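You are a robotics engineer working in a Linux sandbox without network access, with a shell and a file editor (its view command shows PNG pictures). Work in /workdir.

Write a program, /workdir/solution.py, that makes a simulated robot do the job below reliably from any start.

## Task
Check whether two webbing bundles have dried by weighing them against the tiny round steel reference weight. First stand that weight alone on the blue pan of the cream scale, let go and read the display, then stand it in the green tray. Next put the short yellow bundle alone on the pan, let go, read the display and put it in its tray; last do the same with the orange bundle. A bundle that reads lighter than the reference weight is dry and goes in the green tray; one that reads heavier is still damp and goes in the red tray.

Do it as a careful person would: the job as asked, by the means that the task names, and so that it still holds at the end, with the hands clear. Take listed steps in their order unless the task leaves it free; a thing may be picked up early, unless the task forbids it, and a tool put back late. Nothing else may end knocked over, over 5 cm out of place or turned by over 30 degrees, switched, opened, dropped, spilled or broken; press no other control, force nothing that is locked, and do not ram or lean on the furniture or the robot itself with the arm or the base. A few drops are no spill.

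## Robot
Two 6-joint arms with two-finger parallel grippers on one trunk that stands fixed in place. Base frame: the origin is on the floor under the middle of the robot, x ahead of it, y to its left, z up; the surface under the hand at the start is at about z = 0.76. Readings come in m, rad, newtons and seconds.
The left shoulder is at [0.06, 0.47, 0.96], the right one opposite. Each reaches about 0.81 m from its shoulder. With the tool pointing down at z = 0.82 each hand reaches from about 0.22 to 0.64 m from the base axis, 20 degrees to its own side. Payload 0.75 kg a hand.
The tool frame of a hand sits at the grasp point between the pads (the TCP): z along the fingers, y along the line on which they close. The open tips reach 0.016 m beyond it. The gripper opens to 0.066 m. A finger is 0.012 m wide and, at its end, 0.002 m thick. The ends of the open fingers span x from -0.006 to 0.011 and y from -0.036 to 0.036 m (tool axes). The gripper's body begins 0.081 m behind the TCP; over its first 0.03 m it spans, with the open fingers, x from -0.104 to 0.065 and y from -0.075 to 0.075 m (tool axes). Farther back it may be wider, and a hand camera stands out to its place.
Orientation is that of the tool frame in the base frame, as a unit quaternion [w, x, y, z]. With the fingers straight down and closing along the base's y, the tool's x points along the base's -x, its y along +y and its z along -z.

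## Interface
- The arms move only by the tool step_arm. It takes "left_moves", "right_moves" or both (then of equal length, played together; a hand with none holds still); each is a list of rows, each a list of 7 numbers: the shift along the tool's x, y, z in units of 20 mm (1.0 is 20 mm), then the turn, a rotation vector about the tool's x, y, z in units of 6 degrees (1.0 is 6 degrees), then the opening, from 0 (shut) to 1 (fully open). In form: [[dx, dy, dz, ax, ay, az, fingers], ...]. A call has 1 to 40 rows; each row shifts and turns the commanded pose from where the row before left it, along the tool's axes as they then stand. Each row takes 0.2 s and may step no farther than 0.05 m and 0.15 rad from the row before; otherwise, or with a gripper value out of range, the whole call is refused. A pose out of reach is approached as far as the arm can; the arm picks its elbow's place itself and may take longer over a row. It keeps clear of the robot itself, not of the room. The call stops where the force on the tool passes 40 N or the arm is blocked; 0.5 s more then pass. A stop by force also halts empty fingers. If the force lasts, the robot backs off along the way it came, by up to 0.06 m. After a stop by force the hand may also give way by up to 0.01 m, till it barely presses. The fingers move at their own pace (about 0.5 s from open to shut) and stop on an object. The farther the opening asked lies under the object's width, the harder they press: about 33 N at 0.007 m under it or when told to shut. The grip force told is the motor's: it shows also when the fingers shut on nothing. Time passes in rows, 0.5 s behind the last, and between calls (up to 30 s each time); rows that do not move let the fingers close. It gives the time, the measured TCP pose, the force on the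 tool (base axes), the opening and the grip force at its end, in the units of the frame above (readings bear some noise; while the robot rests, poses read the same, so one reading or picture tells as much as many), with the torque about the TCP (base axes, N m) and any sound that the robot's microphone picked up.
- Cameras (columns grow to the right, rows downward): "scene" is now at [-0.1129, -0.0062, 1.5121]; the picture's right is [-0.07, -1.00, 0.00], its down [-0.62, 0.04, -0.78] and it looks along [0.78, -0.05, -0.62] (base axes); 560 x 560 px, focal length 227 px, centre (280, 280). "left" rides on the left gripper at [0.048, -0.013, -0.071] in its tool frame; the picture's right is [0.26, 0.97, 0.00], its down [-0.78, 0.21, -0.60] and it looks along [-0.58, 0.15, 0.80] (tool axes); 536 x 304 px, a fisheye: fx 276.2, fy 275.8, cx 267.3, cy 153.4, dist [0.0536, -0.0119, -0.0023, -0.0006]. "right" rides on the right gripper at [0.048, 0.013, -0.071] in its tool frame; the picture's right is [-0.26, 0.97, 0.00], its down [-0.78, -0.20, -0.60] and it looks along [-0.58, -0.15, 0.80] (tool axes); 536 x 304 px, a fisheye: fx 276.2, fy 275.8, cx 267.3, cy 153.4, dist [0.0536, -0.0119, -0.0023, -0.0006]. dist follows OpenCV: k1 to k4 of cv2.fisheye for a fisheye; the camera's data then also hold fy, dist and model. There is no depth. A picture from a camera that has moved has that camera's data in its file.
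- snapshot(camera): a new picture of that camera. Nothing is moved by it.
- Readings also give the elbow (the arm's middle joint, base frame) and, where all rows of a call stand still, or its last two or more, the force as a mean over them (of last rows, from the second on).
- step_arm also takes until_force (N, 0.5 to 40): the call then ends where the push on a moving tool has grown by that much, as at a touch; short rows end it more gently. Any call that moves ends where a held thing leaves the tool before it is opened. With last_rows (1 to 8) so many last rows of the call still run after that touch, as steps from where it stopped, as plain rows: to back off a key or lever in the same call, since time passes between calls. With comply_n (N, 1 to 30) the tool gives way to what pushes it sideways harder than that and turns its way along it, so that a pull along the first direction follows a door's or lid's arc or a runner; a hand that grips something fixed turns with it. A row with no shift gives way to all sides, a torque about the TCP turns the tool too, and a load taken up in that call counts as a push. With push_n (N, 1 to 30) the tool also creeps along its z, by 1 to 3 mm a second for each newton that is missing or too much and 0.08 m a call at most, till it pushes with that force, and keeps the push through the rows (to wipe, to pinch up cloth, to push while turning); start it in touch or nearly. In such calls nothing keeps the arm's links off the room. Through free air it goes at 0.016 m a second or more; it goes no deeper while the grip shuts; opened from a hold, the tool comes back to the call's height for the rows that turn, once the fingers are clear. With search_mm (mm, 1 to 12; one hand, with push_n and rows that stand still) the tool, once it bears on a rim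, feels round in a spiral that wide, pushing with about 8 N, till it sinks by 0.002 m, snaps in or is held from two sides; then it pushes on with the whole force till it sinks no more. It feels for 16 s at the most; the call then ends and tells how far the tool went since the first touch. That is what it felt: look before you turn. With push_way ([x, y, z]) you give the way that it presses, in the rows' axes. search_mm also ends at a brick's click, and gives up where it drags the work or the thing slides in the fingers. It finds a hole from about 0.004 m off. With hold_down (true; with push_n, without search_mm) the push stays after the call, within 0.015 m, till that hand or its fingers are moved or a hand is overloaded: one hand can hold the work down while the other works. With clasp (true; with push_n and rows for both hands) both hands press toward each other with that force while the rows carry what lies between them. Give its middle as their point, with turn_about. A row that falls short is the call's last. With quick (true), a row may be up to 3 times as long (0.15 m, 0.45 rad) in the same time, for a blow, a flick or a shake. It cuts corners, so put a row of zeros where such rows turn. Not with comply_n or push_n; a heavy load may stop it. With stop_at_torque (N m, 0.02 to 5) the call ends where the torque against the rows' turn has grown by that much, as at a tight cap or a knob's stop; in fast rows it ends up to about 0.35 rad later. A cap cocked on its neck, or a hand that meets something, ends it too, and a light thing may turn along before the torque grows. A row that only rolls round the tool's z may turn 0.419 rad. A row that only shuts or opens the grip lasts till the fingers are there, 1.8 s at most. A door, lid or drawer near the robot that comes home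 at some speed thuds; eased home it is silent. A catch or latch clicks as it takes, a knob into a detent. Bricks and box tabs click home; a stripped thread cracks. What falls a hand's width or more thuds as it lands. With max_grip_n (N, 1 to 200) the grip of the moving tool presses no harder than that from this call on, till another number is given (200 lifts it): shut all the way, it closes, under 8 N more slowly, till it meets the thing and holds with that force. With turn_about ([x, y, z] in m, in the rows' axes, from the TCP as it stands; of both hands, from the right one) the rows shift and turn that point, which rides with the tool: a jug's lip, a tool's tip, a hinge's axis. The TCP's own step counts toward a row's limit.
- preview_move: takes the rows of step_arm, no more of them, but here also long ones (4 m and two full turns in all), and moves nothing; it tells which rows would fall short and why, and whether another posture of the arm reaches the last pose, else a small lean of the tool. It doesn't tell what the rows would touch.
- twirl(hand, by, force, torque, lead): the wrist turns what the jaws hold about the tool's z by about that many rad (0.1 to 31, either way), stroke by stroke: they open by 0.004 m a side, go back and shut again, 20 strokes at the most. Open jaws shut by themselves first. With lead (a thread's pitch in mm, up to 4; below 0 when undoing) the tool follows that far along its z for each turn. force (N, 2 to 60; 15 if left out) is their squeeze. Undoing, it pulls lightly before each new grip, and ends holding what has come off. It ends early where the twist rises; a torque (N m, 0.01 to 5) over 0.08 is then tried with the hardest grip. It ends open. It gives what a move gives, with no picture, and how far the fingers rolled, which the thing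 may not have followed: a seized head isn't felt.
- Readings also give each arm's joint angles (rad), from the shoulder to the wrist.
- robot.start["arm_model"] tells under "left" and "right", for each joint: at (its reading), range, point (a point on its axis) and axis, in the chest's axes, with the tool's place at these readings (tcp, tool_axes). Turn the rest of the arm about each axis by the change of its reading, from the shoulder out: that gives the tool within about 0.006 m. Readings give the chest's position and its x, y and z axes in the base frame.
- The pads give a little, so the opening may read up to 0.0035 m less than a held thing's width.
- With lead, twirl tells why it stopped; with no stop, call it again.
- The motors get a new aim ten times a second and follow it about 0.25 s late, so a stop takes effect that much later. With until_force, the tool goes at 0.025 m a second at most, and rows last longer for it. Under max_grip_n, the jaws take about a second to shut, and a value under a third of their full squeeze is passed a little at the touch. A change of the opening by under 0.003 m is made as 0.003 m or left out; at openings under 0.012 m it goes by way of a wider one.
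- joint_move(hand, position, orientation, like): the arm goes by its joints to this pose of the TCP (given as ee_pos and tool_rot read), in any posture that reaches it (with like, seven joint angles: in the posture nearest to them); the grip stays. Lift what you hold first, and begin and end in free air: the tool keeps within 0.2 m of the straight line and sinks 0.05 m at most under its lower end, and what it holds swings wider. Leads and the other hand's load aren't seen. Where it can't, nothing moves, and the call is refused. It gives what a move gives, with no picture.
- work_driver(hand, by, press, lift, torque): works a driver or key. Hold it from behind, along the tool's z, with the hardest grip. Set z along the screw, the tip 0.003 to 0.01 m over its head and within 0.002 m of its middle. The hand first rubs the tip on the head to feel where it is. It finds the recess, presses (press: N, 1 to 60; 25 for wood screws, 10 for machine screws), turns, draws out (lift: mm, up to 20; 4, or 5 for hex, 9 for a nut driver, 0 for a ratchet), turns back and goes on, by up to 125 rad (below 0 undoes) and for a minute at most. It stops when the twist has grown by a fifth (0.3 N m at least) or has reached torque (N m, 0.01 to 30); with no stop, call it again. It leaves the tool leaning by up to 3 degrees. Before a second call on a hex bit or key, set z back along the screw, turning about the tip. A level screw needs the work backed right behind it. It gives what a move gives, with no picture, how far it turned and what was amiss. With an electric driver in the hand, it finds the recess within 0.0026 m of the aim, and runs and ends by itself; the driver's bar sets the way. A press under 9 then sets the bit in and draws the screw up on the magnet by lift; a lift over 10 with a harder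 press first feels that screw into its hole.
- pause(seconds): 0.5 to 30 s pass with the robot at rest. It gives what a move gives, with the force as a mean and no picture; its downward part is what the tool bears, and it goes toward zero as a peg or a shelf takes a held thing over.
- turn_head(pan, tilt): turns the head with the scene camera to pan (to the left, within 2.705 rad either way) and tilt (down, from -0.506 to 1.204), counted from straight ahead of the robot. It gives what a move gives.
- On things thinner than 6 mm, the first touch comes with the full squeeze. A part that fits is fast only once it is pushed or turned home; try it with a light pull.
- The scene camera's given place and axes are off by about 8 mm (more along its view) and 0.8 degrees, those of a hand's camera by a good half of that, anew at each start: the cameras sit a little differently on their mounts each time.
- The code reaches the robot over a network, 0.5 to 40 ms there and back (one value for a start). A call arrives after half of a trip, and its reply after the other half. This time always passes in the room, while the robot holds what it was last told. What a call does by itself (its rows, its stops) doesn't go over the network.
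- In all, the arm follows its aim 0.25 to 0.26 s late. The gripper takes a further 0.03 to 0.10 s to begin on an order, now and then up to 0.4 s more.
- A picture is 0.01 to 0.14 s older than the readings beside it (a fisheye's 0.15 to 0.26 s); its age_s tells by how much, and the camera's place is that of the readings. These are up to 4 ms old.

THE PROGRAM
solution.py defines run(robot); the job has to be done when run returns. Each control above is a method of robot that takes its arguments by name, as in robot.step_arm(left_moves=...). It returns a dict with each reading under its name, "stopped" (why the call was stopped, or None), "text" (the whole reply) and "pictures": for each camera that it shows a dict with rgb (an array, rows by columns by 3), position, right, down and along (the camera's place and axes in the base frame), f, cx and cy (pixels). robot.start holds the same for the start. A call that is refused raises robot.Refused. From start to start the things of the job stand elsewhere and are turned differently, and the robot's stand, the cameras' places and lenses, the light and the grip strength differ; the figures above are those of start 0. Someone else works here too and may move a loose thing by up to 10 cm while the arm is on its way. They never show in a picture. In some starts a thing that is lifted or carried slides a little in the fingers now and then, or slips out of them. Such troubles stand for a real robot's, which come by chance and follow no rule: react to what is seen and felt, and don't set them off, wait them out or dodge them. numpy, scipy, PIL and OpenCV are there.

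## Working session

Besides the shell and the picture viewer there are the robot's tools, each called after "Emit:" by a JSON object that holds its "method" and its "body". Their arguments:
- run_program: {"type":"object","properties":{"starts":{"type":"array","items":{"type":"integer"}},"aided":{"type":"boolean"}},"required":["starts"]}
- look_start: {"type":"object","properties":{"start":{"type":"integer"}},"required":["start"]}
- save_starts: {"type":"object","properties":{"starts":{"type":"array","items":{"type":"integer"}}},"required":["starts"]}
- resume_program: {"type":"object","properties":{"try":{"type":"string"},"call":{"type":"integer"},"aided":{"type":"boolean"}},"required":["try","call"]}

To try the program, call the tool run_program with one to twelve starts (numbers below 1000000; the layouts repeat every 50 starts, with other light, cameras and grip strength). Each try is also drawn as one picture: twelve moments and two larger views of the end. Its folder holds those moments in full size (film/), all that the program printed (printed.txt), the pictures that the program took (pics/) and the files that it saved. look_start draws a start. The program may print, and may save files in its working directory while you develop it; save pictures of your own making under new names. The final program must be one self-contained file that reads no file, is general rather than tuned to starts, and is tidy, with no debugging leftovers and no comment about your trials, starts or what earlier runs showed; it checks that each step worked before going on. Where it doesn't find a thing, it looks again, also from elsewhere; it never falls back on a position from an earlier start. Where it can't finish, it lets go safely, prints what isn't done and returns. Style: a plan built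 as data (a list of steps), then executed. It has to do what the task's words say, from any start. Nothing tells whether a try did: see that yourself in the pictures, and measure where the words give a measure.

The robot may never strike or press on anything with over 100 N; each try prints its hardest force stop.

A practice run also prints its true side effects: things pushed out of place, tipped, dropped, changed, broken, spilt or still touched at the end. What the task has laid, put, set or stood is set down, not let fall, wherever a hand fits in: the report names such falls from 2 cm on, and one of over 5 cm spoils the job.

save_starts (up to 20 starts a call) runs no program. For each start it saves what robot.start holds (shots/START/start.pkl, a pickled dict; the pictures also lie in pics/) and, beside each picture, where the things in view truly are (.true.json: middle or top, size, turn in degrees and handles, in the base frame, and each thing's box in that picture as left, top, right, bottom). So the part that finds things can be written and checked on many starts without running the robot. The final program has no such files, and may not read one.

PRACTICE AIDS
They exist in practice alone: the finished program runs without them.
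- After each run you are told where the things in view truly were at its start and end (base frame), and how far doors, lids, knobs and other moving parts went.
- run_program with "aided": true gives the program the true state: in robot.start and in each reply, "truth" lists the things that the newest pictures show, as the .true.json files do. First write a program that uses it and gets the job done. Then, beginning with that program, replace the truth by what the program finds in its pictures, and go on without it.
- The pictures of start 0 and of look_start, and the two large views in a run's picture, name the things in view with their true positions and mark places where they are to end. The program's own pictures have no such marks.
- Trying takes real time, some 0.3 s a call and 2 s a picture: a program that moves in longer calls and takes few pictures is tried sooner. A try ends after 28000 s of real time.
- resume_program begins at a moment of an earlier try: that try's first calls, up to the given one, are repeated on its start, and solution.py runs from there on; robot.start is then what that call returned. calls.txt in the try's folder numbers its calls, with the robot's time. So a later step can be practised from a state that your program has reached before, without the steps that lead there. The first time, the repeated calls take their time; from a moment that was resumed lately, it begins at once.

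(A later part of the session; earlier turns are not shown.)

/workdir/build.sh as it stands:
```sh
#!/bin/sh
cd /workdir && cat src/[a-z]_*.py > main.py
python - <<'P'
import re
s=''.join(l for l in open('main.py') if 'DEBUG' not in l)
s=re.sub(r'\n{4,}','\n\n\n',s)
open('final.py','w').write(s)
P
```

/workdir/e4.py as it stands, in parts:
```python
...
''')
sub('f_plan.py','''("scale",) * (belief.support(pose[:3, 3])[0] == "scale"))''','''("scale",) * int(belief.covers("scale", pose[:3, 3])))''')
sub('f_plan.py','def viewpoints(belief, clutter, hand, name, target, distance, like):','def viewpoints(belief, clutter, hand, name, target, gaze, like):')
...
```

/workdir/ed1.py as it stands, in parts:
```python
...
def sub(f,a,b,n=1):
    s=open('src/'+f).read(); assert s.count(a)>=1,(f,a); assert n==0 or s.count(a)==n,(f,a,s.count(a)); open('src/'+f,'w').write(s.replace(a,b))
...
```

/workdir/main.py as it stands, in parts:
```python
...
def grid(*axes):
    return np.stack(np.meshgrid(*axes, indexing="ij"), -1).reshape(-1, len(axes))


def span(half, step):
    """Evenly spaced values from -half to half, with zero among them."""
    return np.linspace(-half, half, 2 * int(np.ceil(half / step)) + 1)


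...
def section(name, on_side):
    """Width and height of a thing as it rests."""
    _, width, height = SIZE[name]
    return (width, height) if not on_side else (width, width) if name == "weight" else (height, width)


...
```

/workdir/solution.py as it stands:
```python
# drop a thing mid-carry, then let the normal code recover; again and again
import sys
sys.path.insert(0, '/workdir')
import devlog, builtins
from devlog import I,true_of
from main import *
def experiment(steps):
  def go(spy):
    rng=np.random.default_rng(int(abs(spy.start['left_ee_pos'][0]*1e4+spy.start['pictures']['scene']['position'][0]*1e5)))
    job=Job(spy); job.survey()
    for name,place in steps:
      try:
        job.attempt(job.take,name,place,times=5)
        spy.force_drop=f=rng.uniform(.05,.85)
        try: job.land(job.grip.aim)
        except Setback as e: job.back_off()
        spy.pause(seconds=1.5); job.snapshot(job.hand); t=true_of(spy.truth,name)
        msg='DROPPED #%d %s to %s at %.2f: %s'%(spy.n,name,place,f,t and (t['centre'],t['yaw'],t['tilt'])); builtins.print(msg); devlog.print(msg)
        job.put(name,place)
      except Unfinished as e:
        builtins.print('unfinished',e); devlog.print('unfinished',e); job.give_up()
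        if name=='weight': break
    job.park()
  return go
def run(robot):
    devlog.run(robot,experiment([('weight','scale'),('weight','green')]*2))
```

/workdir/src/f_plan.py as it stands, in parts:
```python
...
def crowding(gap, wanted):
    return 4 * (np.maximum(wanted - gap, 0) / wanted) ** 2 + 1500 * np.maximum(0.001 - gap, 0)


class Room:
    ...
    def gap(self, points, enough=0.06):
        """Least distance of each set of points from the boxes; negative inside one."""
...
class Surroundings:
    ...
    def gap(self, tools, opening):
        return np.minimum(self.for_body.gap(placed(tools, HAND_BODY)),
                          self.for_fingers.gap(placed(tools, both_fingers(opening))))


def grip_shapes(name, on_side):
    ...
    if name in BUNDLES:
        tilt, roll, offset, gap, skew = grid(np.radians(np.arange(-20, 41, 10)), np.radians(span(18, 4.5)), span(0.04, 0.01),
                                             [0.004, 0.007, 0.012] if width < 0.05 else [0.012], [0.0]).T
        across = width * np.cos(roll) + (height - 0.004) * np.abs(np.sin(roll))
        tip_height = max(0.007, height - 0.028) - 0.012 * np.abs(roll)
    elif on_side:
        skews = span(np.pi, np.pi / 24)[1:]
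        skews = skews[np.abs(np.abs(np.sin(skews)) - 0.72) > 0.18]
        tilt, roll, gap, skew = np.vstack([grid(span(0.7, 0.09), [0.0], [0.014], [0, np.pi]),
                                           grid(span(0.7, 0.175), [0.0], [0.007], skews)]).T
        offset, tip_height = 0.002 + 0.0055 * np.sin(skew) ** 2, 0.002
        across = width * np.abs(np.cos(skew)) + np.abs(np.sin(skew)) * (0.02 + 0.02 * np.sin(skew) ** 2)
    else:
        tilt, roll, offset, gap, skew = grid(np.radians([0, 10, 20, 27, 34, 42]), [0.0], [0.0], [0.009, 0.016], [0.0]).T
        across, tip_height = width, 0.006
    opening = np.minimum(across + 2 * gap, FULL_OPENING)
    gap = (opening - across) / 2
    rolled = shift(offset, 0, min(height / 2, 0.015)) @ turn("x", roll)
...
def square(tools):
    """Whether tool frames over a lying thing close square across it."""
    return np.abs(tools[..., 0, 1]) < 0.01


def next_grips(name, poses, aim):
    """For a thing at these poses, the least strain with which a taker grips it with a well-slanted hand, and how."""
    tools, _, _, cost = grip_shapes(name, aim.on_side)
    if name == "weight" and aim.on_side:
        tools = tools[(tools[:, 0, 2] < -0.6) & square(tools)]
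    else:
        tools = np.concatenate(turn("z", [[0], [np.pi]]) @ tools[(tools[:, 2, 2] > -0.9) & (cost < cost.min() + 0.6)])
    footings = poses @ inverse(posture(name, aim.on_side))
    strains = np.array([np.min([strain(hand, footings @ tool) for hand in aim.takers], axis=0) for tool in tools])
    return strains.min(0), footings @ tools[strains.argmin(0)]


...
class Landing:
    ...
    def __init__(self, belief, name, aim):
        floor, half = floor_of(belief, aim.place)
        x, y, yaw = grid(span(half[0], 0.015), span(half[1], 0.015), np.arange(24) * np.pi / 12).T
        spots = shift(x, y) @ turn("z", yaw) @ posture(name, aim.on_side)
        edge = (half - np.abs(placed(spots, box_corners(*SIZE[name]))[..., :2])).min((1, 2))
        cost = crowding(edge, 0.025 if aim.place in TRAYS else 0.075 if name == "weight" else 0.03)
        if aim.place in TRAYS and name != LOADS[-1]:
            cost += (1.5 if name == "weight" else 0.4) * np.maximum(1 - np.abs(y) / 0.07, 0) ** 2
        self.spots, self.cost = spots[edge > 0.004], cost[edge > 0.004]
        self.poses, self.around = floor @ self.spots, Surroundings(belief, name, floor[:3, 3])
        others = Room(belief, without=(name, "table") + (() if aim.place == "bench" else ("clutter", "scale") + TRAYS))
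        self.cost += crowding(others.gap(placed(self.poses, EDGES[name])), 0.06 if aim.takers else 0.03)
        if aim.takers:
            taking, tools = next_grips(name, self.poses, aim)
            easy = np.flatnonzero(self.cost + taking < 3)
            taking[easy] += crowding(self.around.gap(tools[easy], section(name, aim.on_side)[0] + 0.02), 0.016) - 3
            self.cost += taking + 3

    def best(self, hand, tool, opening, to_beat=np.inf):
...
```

```bash
cd /workdir; cat > /tmp/e.py <<'P'
import sys; sys.path.insert(0,'/workdir')
from ed1 import *
sub('f_plan.py','''            easy = np.flatnonzero(self.cost + taking < 3)
            taking[easy] += crowding(self.around.gap(tools[easy], section(name, aim.on_side)[0] + 0.02), 0.016) - 3
            self.cost += taking + 3
''','''            self.cost += taking + crowding(self.around.gap(tools, section(name, aim.on_side)[0] + 0.014), 0.016)
''')
P
python /tmp/e.py; ./build.sh; python t_plan.py n 1 2 14 | cut -c1-210 & python t_plan.py p 4 5  > /tmp/b.txt; wait; cut -c1-210 /tmp/b.txt
```

```text
1   wei sca sca r C0.8 [ 0.361 -0.487  0.785] hd  75 tilt 34 roll  0 op56 clr 47 off -1 q6 -2.5 -> [ 0.548 -0.015  0.889] hd  45 tilt 34 roll  0 c0.1 clr47 [ 1.   0.   0.8 -0.1] 0.2s
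   wei gre gre r C0.7 [ 0.548 -0.015  0.889] hd  45 tilt 34 roll  0 op56 clr 47 off -1 q6 -0.1 -> [ 0.45  -0.21   0.789] hd  90 tilt 34 roll  0 c0.2 clr33 [ 1.8  0.9  0.7 -1.9] 0.2s
   yel sca sca r C2.6 [ 0.488 -0.467  0.789] hd  91 tilt-19 roll-14 op66 clr 16 off 26 q6 -0.9 -> [ 0.539 -0.059  0.893] hd 175 tilt-19 roll-14 c0.7 clr47 [ 1.  -0.1  1.  -2.3] 0.6s
   yel gre gre r C1.8 [ 0.553 -0.057  0.894] hd  -5 tilt 30 roll  9 op66 clr 50 off 12 q6 1.0 -> [ 0.416 -0.277  0.794] hd 100 tilt 30 roll  9 c0.8 clr25 [ 1.8  0.6  1.  -1.9] 1.2s
   ora sca sca l C2.3 [0.327 0.334 0.786] hd -94 tilt 30 roll  0 op66 clr 14 off  2 q6 2.3 -> [0.521 0.058 0.89 ] hd -90 tilt 30 roll  0 c0.2 clr55 [ 0.9 -0.5  1.1  1.1] 0.2s
   ora red red l C2.6 [0.521 0.058 0.89 ] hd -90 tilt 30 roll  0 op66 clr 55 off  2 q6 1.1 -> [0.547 0.332 0.79 ] hd -90 tilt 30 roll  0 c0.6 clr20 [ 1.5 -0.6  1.   1.9] 0.2s
2   wei sca sca r C0.9 [ 0.339 -0.497  0.785] hd  75 tilt 34 roll  0 op56 clr 47 off -1 q6 -2.5 -> [ 0.548 -0.014  0.889] hd  45 tilt 34 roll  0 c0.1 clr47 [ 0.9  0.   0.8 -0.1] 0.2s
   wei gre gre r C0.7 [ 0.548 -0.014  0.889] hd  45 tilt 34 roll  0 op56 clr 47 off -1 q6 -0.1 -> [ 0.45  -0.21   0.789] hd  90 tilt 34 roll  0 c0.2 clr33 [ 1.8  0.9  0.7 -1.9] 0.2s
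   yel sca sca r C1.0 [ 0.486 -0.503  0.786] hd  58 tilt 40 roll  0 op64 clr 24 off -4 q6 -2.2 -> [ 0.562 -0.014  0.89 ] hd  30 tilt 40 roll  0 c0.1 clr38 [ 1.  -0.3  0.7  0.4] 0.6s
   yel gre gre r C2.2 [ 0.571 -0.01   0.892] hd  26 tilt 40 roll  4 op66 clr 37 off  6 q6 0.4 -> [ 0.467 -0.314  0.792] hd -49 tilt 40 roll  4 c1.3 clr17 [ 1.9 -1.1  0.8  2.3] 2.2s
   ora sca sca l C5.3 [0.345 0.331 0.788] hd  89 tilt 20 roll -4 op66 clr  7 off-11 q6 -2.5 -> [0.569 0.127 0.892] hd   2 tilt 20 roll -4 c0.3 clr60 [ 1.   0.2  1.1 -0.7] 0.2s
   ora red red l C2.3 [0.588 0.126 0.89 ] hd  -0 tilt 30 roll  0 op66 clr 55 off  8 q6 -0.8 -> [0.533 0.322 0.79 ] hd -90 tilt 30 roll  0 c0.2 clr28 [ 1.5 -0.7  1.   1.9] 0.1s
14   wei sca sca r C1.4 [ 0.34  -0.39   0.785] hd  90 tilt 42 roll  0 op42 clr 19 off -0 q6 -2.6 -> [0.533 0.034 0.889] hd  45 tilt 42 roll  0 c0.3 clr33 [ 1.  -0.   0.6  0.1] 0.2s
   wei gre gre r C0.9 [0.533 0.034 0.889] hd  45 tilt 42 roll  0 op56 clr 33 off -0 q6 0.1 -> [ 0.424 -0.161  0.789] hd 105 tilt 42 roll  0 c0.2 clr28 [ 1.7  1.   0.9 -2.1] 0.2s
   yel sca ben** r C7.0 [ 0.495 -0.411  0.788] hd -12 tilt 10 roll  9 op57 clr  8 off-21 q6 0.1 -> [ 0.433 -0.507  0.788] hd  43 tilt 10 roll  9 c0.2 clr30 [ 2.   0.3  0.8 -1.2] 2.0s
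   yel sca sca r C1.7 [ 0.4   -0.538  0.788] hd  41 tilt 40 roll  4 op66 clr 22 off 24 q6 -2.3 -> [0.545 0.024 0.892] hd  26 tilt 40 roll  4 c0.3 clr37 [ 0.9 -0.2  0.7  0.5] 1.0s
   yel gre gre r C4.8 [0.554 0.027 0.893] hd  23 tilt 39 roll  9 op66 clr 36 off 14 q6 0.4 -> [ 0.472 -0.214  0.793] hd  53 tilt 39 roll  9 c2.9 clr14 [ 1.9  1.3  0.6 -1.8] 3.7s
   ora sca sca l C2.7 [0.341 0.434 0.786] hd -86 tilt 20 roll  0 op66 clr  9 off -1 q6 2.2 -> [0.521 0.106 0.89 ] hd -90 tilt 20 roll  0 c0.1 clr60 [ 1.  -0.3  1.2  1.1] 0.2s
   ora red red l C1.9 [0.521 0.106 0.89 ] hd -90 tilt 20 roll  0 op66 clr 60 off -1 q6 1.1 -> [0.533 0.381 0.79 ] hd -90 tilt 20 roll  0 c0.2 clr34 [ 1.5 -0.4  1.   1.8] 0.1s
4   weight scale NONE [ 0.621 -0.018  0.876] [ 0.815 -0.579  0.   ] 0.1
   wei gre Ssca** l C8.2 [0.599 0.12  0.885] hd -13 tilt 40 roll -0 op40 clr 33 off  9 q6 -0.7 -> [ 0.52  -0.011  0.885] hd -83 tilt 40 roll -0 c1.1 clr33 [ 0.9 -0.6  0.9  1. ] 3.1s
   wei gre gre r C2.5 [ 0.521 -0.023  0.882] hd -90 tilt-35 roll  0 op52 clr 20 off  6 q6 2.0 -> [ 0.475 -0.348  0.787] hd -75 tilt 55 roll  0 c1.3 clr14 [ 1.6 -0.9  1.4  2.4] 1.8s
   wei sca Ssca** l C8.2 [0.553 0.042 0.885] hd -22 tilt 40 roll  0 op52 clr 33 off  9 q6 -0.7 -> [0.506 0.003 0.885] hd -90 tilt 40 roll  0 c1.6 clr33 [ 0.9 -0.7  1.   1.2] 2.7s
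   wei sca sca r C1.2 [ 0.506 -0.006  0.885] hd  90 tilt 40 roll -0 op52 clr 33 off  9 q6 -1.2 -> [ 0.533 -0.022  0.883] hd-105 tilt-50 roll -0 c0.4 clr25 [1.2 0.9 0.7 1.8] 0.2s
   wei gre Ssca** l C8.9 [0.618 0.043 0.885] hd -30 tilt 40 roll  0 op43 clr 33 off  9 q6 -0.3 -> [0.575 0.032 0.885] hd -45 tilt 40 roll  0 c0.0 clr33 [ 1.  -0.1  0.6  0.2] 2.8s
   wei gre sca* l C8.9 [0.575 0.031 0.885] hd -30 tilt 40 roll -0 op52 clr 33 off  9 q6 -0.4 -> [0.494 0.078 0.883] hd  75 tilt-50 roll -0 c4.3 clr12 [ 1.2 -1.   1.2 -1.4] 2.7s
   wei gre gre r C0.9 [0.488 0.066 0.889] hd  45 tilt 42 roll  0 op56 clr 33 off -4 q6 0.2 -> [ 0.424 -0.211  0.789] hd 105 tilt 42 roll  0 c0.3 clr28 [ 1.8  1.   0.9 -2.2] 0.2s
5   wei sca sca r C1.1 [0.554 0.004 0.885] hd  55 tilt 40 roll -0 op52 clr 33 off  9 q6 -0.4 -> [ 0.533 -0.021  0.883] hd-105 tilt-50 roll -0 c0.4 clr25 [1.2 0.9 0.7 1.8] 0.1s
   wei gre Ssca** l C8.4 [0.626 0.114 0.885] hd   0 tilt 40 roll -0 op56 clr 33 off  9 q6 -1.0 -> [0.559 0.077 0.885] hd   7 tilt 40 roll -0 c0.1 clr33 [ 1.   0.7  1.  -1.3] 2.9s
   wei gre sca* l C6.2 [0.562 0.081 0.881] hd 105 tilt-40 roll  0 op52 clr 28 off  5 q6 -2.0 -> [ 0.521 -0.007  0.887] hd -90 tilt 50 roll  0 c1.3 clr19 [ 0.9 -0.9  0.9  1.4] 1.6s
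   wei gre gre r C0.6 [ 0.52  -0.014  0.89 ] hd  45 tilt 27 roll  0 op56 clr 58 off -1 q6 -0.0 -> [ 0.45  -0.209  0.79 ] hd  90 tilt 27 roll  0 c0.1 clr33 [ 1.8  0.7  0.7 -1.7] 0.2s
   wei sca sca l C0.7 [0.578 0.102 0.885] hd   1 tilt 35 roll -0 op52 clr 41 off  9 q6 -1.0 -> [0.58  0.107 0.882] hd  90 tilt-55 roll -0 c0.2 clr32 [ 1.  -1.   1.1 -1.5] 0.1s
   wei gre sca* l C6.2 [0.522 0.102 0.881] hd 115 tilt-40 roll  0 op52 clr 32 off  5 q6 -2.1 -> [ 0.521 -0.007  0.887] hd -90 tilt 50 roll  0 c1.3 clr19 [ 0.9 -0.9  0.9  1.4] 2.1s
   wei gre gre r C0.6 [ 0.52  -0.014  0.89 ] hd  45 tilt 27 roll  0 op56 clr 58 off -1 q6 -0.0 -> [ 0.45  -0.209  0.79 ] hd  90 tilt 27 roll  0 c0.1 clr33 [ 1.8  0.7  0.7 -1.7] 0.2s
```

```bash
cd /workdir; cat > /tmp/e.py <<'P'
import sys; sys.path.insert(0,'/workdir')
from ed1 import *
sub('f_plan.py','0.075 if name == "weight" else 0.03','0.06 if name == "weight" else 0.03')
sub('f_plan.py','grid(span(0.7, 0.09), [0.0], [0.014], [0, np.pi])','grid(span(0.8, 0.09), [0.0], [0.014], [0, np.pi])')
sub('f_plan.py','grid(span(0.7, 0.175), [0.0], [0.007], skews)','grid(span(0.8, 0.16), [0.0], [0.007], skews)')
sub('f_plan.py','tools = tools[(tools[:, 0, 2] < -0.6) & square(tools)]','tools = tools[(np.abs(tools[:, 0, 2] + 0.63) < 0.06) & square(tools)]')
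P
python /tmp/e.py; ./build.sh; cp dev_solution.py solution.py; python t_plan.py n 1 | cut -c1-210 & python t_plan.py p 4  > /tmp/b.txt; wait; cut -c1-210 /tmp/b.txt
```

```text
1   wei sca sca r C0.7 [ 0.361 -0.487  0.785] hd  75 tilt 34 roll  0 op56 clr 47 off -1 q6 -2.5 -> [ 0.534 -0.015  0.889] hd  45 tilt 34 roll  0 c0.0 clr47 [ 1.   0.   0.7 -0. ] 0.2s
   wei gre gre r C0.6 [ 0.534 -0.015  0.889] hd  45 tilt 34 roll  0 op56 clr 47 off -1 q6 -0.0 -> [ 0.45  -0.21   0.789] hd  90 tilt 34 roll  0 c0.2 clr33 [ 1.8  0.9  0.7 -1.9] 0.2s
   yel sca sca r C2.6 [ 0.488 -0.467  0.789] hd  91 tilt-19 roll-14 op66 clr 16 off 26 q6 -0.9 -> [ 0.539 -0.059  0.893] hd 175 tilt-19 roll-14 c0.7 clr47 [ 1.  -0.1  1.  -2.3] 0.6s
   yel gre gre r C1.8 [ 0.553 -0.057  0.894] hd  -5 tilt 30 roll  9 op66 clr 50 off 12 q6 1.0 -> [ 0.416 -0.277  0.794] hd 100 tilt 30 roll  9 c0.8 clr25 [ 1.8  0.6  1.  -1.9] 1.2s
   ora sca sca l C2.3 [0.327 0.334 0.786] hd -94 tilt 30 roll  0 op66 clr 14 off  2 q6 2.3 -> [0.521 0.058 0.89 ] hd -90 tilt 30 roll  0 c0.2 clr55 [ 0.9 -0.5  1.1  1.1] 0.2s
   ora red red l C2.6 [0.521 0.058 0.89 ] hd -90 tilt 30 roll  0 op66 clr 55 off  2 q6 1.1 -> [0.547 0.332 0.79 ] hd -90 tilt 30 roll  0 c0.6 clr20 [ 1.5 -0.6  1.   1.9] 0.2s
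4   wei sca Ssca** r C10.5 [ 0.634 -0.033  0.884] hd  47 tilt 46 roll -0 op56 clr 23 off  8 q6 -0.4 -> [ 0.516 -0.02   0.884] hd  -8 tilt 46 roll -0 c0.7 clr23 [ 0.9 -0.8  1.1  1.4] 2.4s
   wei sca sca r C1.0 [ 0.521 -0.019  0.885] hd  90 tilt 41 roll -0 op52 clr 32 off  9 q6 -1.2 -> [ 0.533 -0.022  0.883] hd-105 tilt-49 roll -0 c0.2 clr25 [1.2 0.9 0.7 1.8] 0.2s
   wei gre Ssca** l C7.8 [0.6   0.12  0.885] hd -21 tilt 36 roll  0 op52 clr 40 off  9 q6 -0.4 -> [0.506 0.016 0.885] hd -90 tilt 36 roll  0 c1.3 clr40 [ 0.9 -0.6  1.   1.1] 3.1s
   wei gre gre r C1.2 [0.506 0.003 0.88 ] hd -90 tilt-46 roll  0 op52 clr 17 off  4 q6 1.8 -> [ 0.462 -0.35   0.788] hd -75 tilt 44 roll  0 c0.3 clr27 [ 1.7 -0.8  1.2  2.4] 1.0s
   wei sca Ssca** l C7.7 [0.553 0.042 0.885] hd -22 tilt 41 roll  0 op52 clr 31 off  9 q6 -0.7 -> [0.506 0.003 0.885] hd -90 tilt 41 roll  0 c1.1 clr31 [ 0.9 -0.7  1.   1.2] 2.7s
   wei sca sca r C1.0 [ 0.506 -0.006  0.885] hd  90 tilt 41 roll -0 op52 clr 31 off  9 q6 -1.2 -> [ 0.533 -0.022  0.883] hd-105 tilt-49 roll -0 c0.2 clr25 [1.2 0.9 0.7 1.8] 0.2s
   wei gre sca* l C7.1 [0.617 0.042 0.884] hd -15 tilt 46 roll -0 op52 clr 23 off  8 q6 -0.8 -> [0.521 0.009 0.884] hd  90 tilt-44 roll -0 c1.8 clr15 [ 0.9 -0.8  1.  -1.8] 1.3s
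   wei gre gre r C0.6 [ 0.519 -0.002  0.889] hd  45 tilt 34 roll  0 op56 clr 47 off -2 q6 0.0 -> [ 0.45  -0.21   0.789] hd  90 tilt 34 roll  0 c0.2 clr33 [ 1.8  0.9  0.7 -1.9] 0.1s
```

Emit:
{"method": "resume_program", "body": {"try": "runs/012_start14", "call": 83, "aided": true}}

```text
start 14: the program crashed; ended at 133 s after 0 calls; force stops 0; side effects: check weight tipped; check weight was dropped, not set down; check weight was let fall 15 cm into its place; picture: runs/019_start14/film.png
truly, at the start (base frame, m): check weight middle [0.34, -0.386, 0.78], turned -131.0 degrees; counting scale pan top [0.58, 0.092, 0.864], turned -90.0 degrees; green pass tray top [0.45, -0.23, 0.764], turned 90.0 degrees; webbing bundle middle [0.475, -0.405, 0.772], turned 170.0 degrees; webbing bundle middle [0.341, 0.433, 0.775], turned -86.0 degrees; red reject tray top [0.52, 0.38, 0.764], turned 90.0 degrees; counting scale tare button middle [0.383, 0.002, 0.829], slid to -0.0 (shut 0.0, open 0.004); pass tray middle [0.45, -0.23, 0.79], turned 90.0 degrees; counting scale middle [0.525, 0.092, 0.812], turned -90.0 degrees
truly, at the end (base frame, m): check weight middle [0.49, -0.097, 0.772], turned -158.0 degrees; counting scale pan top [0.58, 0.093, 0.864], turned -90.0 degrees; green pass tray top [0.448, -0.244, 0.764], turned 88.0 degrees; webbing bundle middle [0.475, -0.405, 0.772], turned 170.0 degrees; webbing bundle middle [0.341, 0.433, 0.775], turned -86.0 degrees; red reject tray top [0.52, 0.38, 0.764], turned 90.0 degrees; counting scale tare button middle [0.383, 0.003, 0.829], slid to -0.0 (shut 0.0, open 0.004); webbing bundle middle [0.679, -0.23, 0.864], turned 92.0 degrees; pass tray middle [0.448, -0.244, 0.79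], turned 88.0 degrees; counting scale middle [0.525, 0.093, 0.812], turned -90.0 degrees; webbing bundle middle [0.679, -0.23, 0.784], turned 90.0 degrees; webbing bundle middle [0.79, -0.23, 0.864], turned 91.0 degrees; webbing bundle middle [0.79, -0.157, 0.824], turned 179.0 degrees; webbing bundle middle [0.79, -0.23, 0.824], turned -179.0 degrees; sample crate middle [0.79, -0.23, 0.822], turned 90.0 degrees; webbing bundle middle [0.79, -0.23, 0.784], turned 92.0 degrees
truly, parts that move: counting scale tare button slides from 0 (shut) to 4 (open) mm: -0 at the start, -0 to -0 on the way, -0 at the end
calls 0 pictures 0 time 133.0
Traceback (most recent call last):
  File "solution.py", line 5, in run
    devlog.run(robot)
    ~~~~~~~~~~^^^^^^^
  File "/workdir/devlog.py", line 90, in run
    else: main.run(spy)
          ~~~~~~~~^^^^^
  File "/workdir/main.py", line 1878, in run
    job = Job(robot)
  File "/workdir/main.py", line 1435, in __init__
    mount = inverse(arm.tool) @ Picture(hand, robot.start["pictures"][hand]).given_pose
                                              ~~~~~~~~~~~~~~~~~~~~~~~^^^^^^
KeyError: 'left'
```

```bash
cd /workdir && wc -l src/*.py && cat build.sh && cat devlog.py && cat solution.py
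```

```text
  111 src/a_head.py
  120 src/b_geom.py
  204 src/c_pic.py
  176 src/d_belief.py
  454 src/e_see.py
  271 src/f_plan.py
   77 src/g_arm.py
  476 src/h_job.py
 1889 total
#!/bin/sh
cd /workdir && cat src/[a-z]_*.py > main.py
python - <<'P'
import re
s=''.join(l for l in open('main.py') if 'DEBUG' not in l)
s=re.sub(r'\n{4,}','\n\n\n',s)
open('final.py','w').write(s)
P
import main, pickle, copy, time, traceback, numpy as np
from main import *
np.set_printoptions(suppress=True,precision=3,linewidth=200)
import builtins,os
OUT=[None]
def print(*a): builtins.print(*a,file=OUT[0],flush=True) if OUT[0] else builtins.print(*a)
def descr(T):
    x=-T[:3,0]; h=np.arctan2(x[1],x[0]); l=(turn('z',-h)@T)[:3,2]
    return '%s h%.0f t%.0f r%.0f'%(T[:3,3],np.degrees(h),np.degrees(np.arctan2(l[0],-l[2])),np.degrees(np.arcsin(T[2,1])))
def bare(p):
    q=copy.copy(p); q.__dict__={k:v for k,v in p.__dict__.items() if k not in('smooth','hsv','_gradients','edge_field')}; return q
def I(v): return '['+' '.join('%.1f'%x for x in v)+']'
class Spy:
    def __init__(s,r): s.r=r; s.n=0; s.last=r.start; s.truth=r.start.get('truth'); s.reading=r.start; s.moves=[]; s.drop=s.force_drop=None
    def __getattr__(s,k):
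        f=getattr(s.r,k)
        if k in('start','Refused'): return f
        def g(**kw):
            cut=None
            if k=='step_arm' and s.drop is not None:
                (key,rows),=kw.items(); cut=max(1,int(s.drop*(len(rows)-4))); s.drop=None
                w=s.reading[key[:-6]+'_opening']/.066; rows=[list(r) for r in rows[:cut+4]]
                for r in rows[cut-1:cut+2]: r[6]=min(1,w+.15)
                kw={key:rows}
            s.n+=1; out=f(**kw)
            if cut:
                s.n+=1; out=f(**{key:[[0]*7]*4}); out['stopped']='DROP at row %d'%cut
            s.last=out
            if 'left_ee_pos' in out: s.reading=out
            if k=='snapshot': s.truth=out.get('truth')
            if k in('step_arm','joint_move','pause'):
                s.moves.append((s.n,k,{a:b for a,b in out.items() if a not in('pictures','truth')}))
                extra=[l for l in out['text'].split('\n') if any(w in l.lower() for w in('sound','heard','thud','reach','slid','slip'))]
                if out['stopped'] or extra: print('   !!',s.n,out['stopped'],extra)
            return out
        return g
def true_of(T,n):
    for t in T or []:
        if n=='weight' and t['name']=='check weight' or t['name']=='webbing bundle' and n in BUNDLES and abs(t['size'][0]-SIZE[n][0])<1e-3 and t['size'][2]<.035: return t
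def run(robot,job_class=None,drops=()):
    OUT[0]=open('dev.txt','w'); main.print=lambda *a:(builtins.print(*a),print('>>',*a))[0]
    spy=Spy(robot); log=[]; J=main.Job
    def wrap(name,after=None,before=None):
        f=getattr(J,name); f=getattr(f,'orig',f)
        def g(self,*a,**k):
            c=before(self,*a,**k) if before else None
            try: r=f(self,*a,**k)
            except Setback: 
                if name in('move','travel'): after(self,None,c,*a,**k)
                raise
            if after: after(self,r,c,*a,**k)
            return r
        g.orig=f; setattr(J,name,g)
    def moved(tag):
        def f(self,r,c,goal,*a,**k):
            d=step_between(goal,self.tool); w=(self.tool[:3,3]-goal[:3,3])*1e3
            print(' #%d %s %s %s err %s rot %s F%s op%.1f'%(spy.n,self.hand[0],tag,descr(goal),I(w),I(np.degrees(d[3:])),I(spy.reading[self.hand+'_contact_force']),self.arm.opening*1e3))
        return f
    def arm_drop(self,*a,**k):
        if self.held and spy.landing:
            key=(self.held,self.homes.get(self.held)=='scale'); spy.landing=False
            if spy.force_drop is not None: spy.drop,spy.force_drop=spy.force_drop,None
            if key in drops: spy.drop=drops.pop(key); print('DROP',key,spy.drop)
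    wrap('move',moved('move')); wrap('travel',moved('trav'),arm_drop)
    wrap('land',None,lambda self,*a:setattr(spy,'landing',True)); spy.landing=False
    def snapped(self,p,c,cam): log.append(dict(n=spy.n,p=bare(p),b0=self.belief.copy(),truth=spy.truth,held=self.held,name=None,ok=None,b=None,t=spy.reading['time']))
    wrap('snapshot',snapped)
    def pre(self,name,*a,**k):
        main.DEBUG.clear(); return (self.tool,self.belief.pose(name) if self.belief.knows(name) else np.eye(4),time.process_time())
    def looked(self,r,c,name,*a,**k):
        e=log[-1]; e.update(name=name,ok=r is not None,b=self.belief.copy()); P=self.belief.pose(name) if self.belief.knows(name) else np.eye(4); s=''
        if self.held==name: rel=step_between(c[1],P); P=self.tool@P
        else: rel=step_between(inverse(c[0])@c[1],inverse(self.tool)@P)
        t=true_of(spy.truth,name)
        if t: s='true-err %s z%.3f%s'%(I((placed(P,(SIZE[name]*[0,0,.5])[None])[0]-t['centre'])*1e3),t['centre'][2],' TILT%d/%d'%(t['tilt'],np.degrees(np.arccos(min(1,P[2,2])))) if t['tilt']>5 else '')+('' if name=='weight' else ' %.1f'%((np.degrees(np.arctan2(P[1,0],P[0,0]))-t['yaw']+90)%180-90))
        print(' #%d   look%d %s %s change %s %s %s %s %.1fs'%(spy.n,len(log)-1,name,'ok' if r else 'FAIL',I(rel[:3]*1e3),I(np.degrees(rel[3:])),s,main.DEBUG[-3:] or '',time.process_time()-c[2]))
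    wrap('look',looked,pre)
    wrap('choose_grip',lambda self,g,c,name,*a: print(' no grip') if g is None else print(' grip',name,g.hand,descr(self.belief.pose(name)@g.tool),'op%.0f gap%.0f off%.0f C%.1f'%(g.opening*1e3,g.gap*1e3,g.tool[0,3]*1e3,g.cost),tuple(g.aim)))
    def surveyed(self,r,c):
        print(' survey',{n:I(self.belief.pose(n)[:2,3]*1e3) for n in SIZE if self.belief.knows(n)},[(I(a*1e3),I(b*1e3)) for a,b in self.belief.clutter])
    wrap('survey',surveyed)
    wrap('let_go',lambda self,r,c,*a: print(' #%d let go'%spy.n,descr(self.tool),'thing',(self.tool@c)[:3,3],'tilt %.1f'%np.degrees(np.arccos(min(1,(self.tool@c)[2,2])))),lambda self,*a:self.belief.pose(self.held))
    wrap('feel_down',lambda self,r,c,*a: print(' #%d touch err %.1f F%s'%(spy.n,r*1e3,I(spy.reading[self.hand+'_contact_force']))))
    arm=[]; F=getattr(Arm.follow,'orig',Arm.follow)
    def follow(self,corners,speed,free=True):
        lag=self.lag.copy(); r=F(self,corners,speed,free); arm.append(dict(n=spy.n,hand=self.hand,corners=np.array(corners),speed=speed,free=free,lag=lag,command=self.command,joints=self.joints,opening=self.opening,stopped=r)); return r
    follow.orig=F; Arm.follow=follow
    try:
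        if job_class: job_class(spy)
        else: main.run(spy)
    finally: pickle.dump(log,open('log.pkl','wb')); pickle.dump((arm,spy.moves),open('arm.pkl','wb')); builtins.print('calls',spy.n,'pictures',len(log),'time',spy.reading['time'])
import sys
sys.path.insert(0, '/workdir')
import devlog
def run(robot):
    devlog.run(robot)
```

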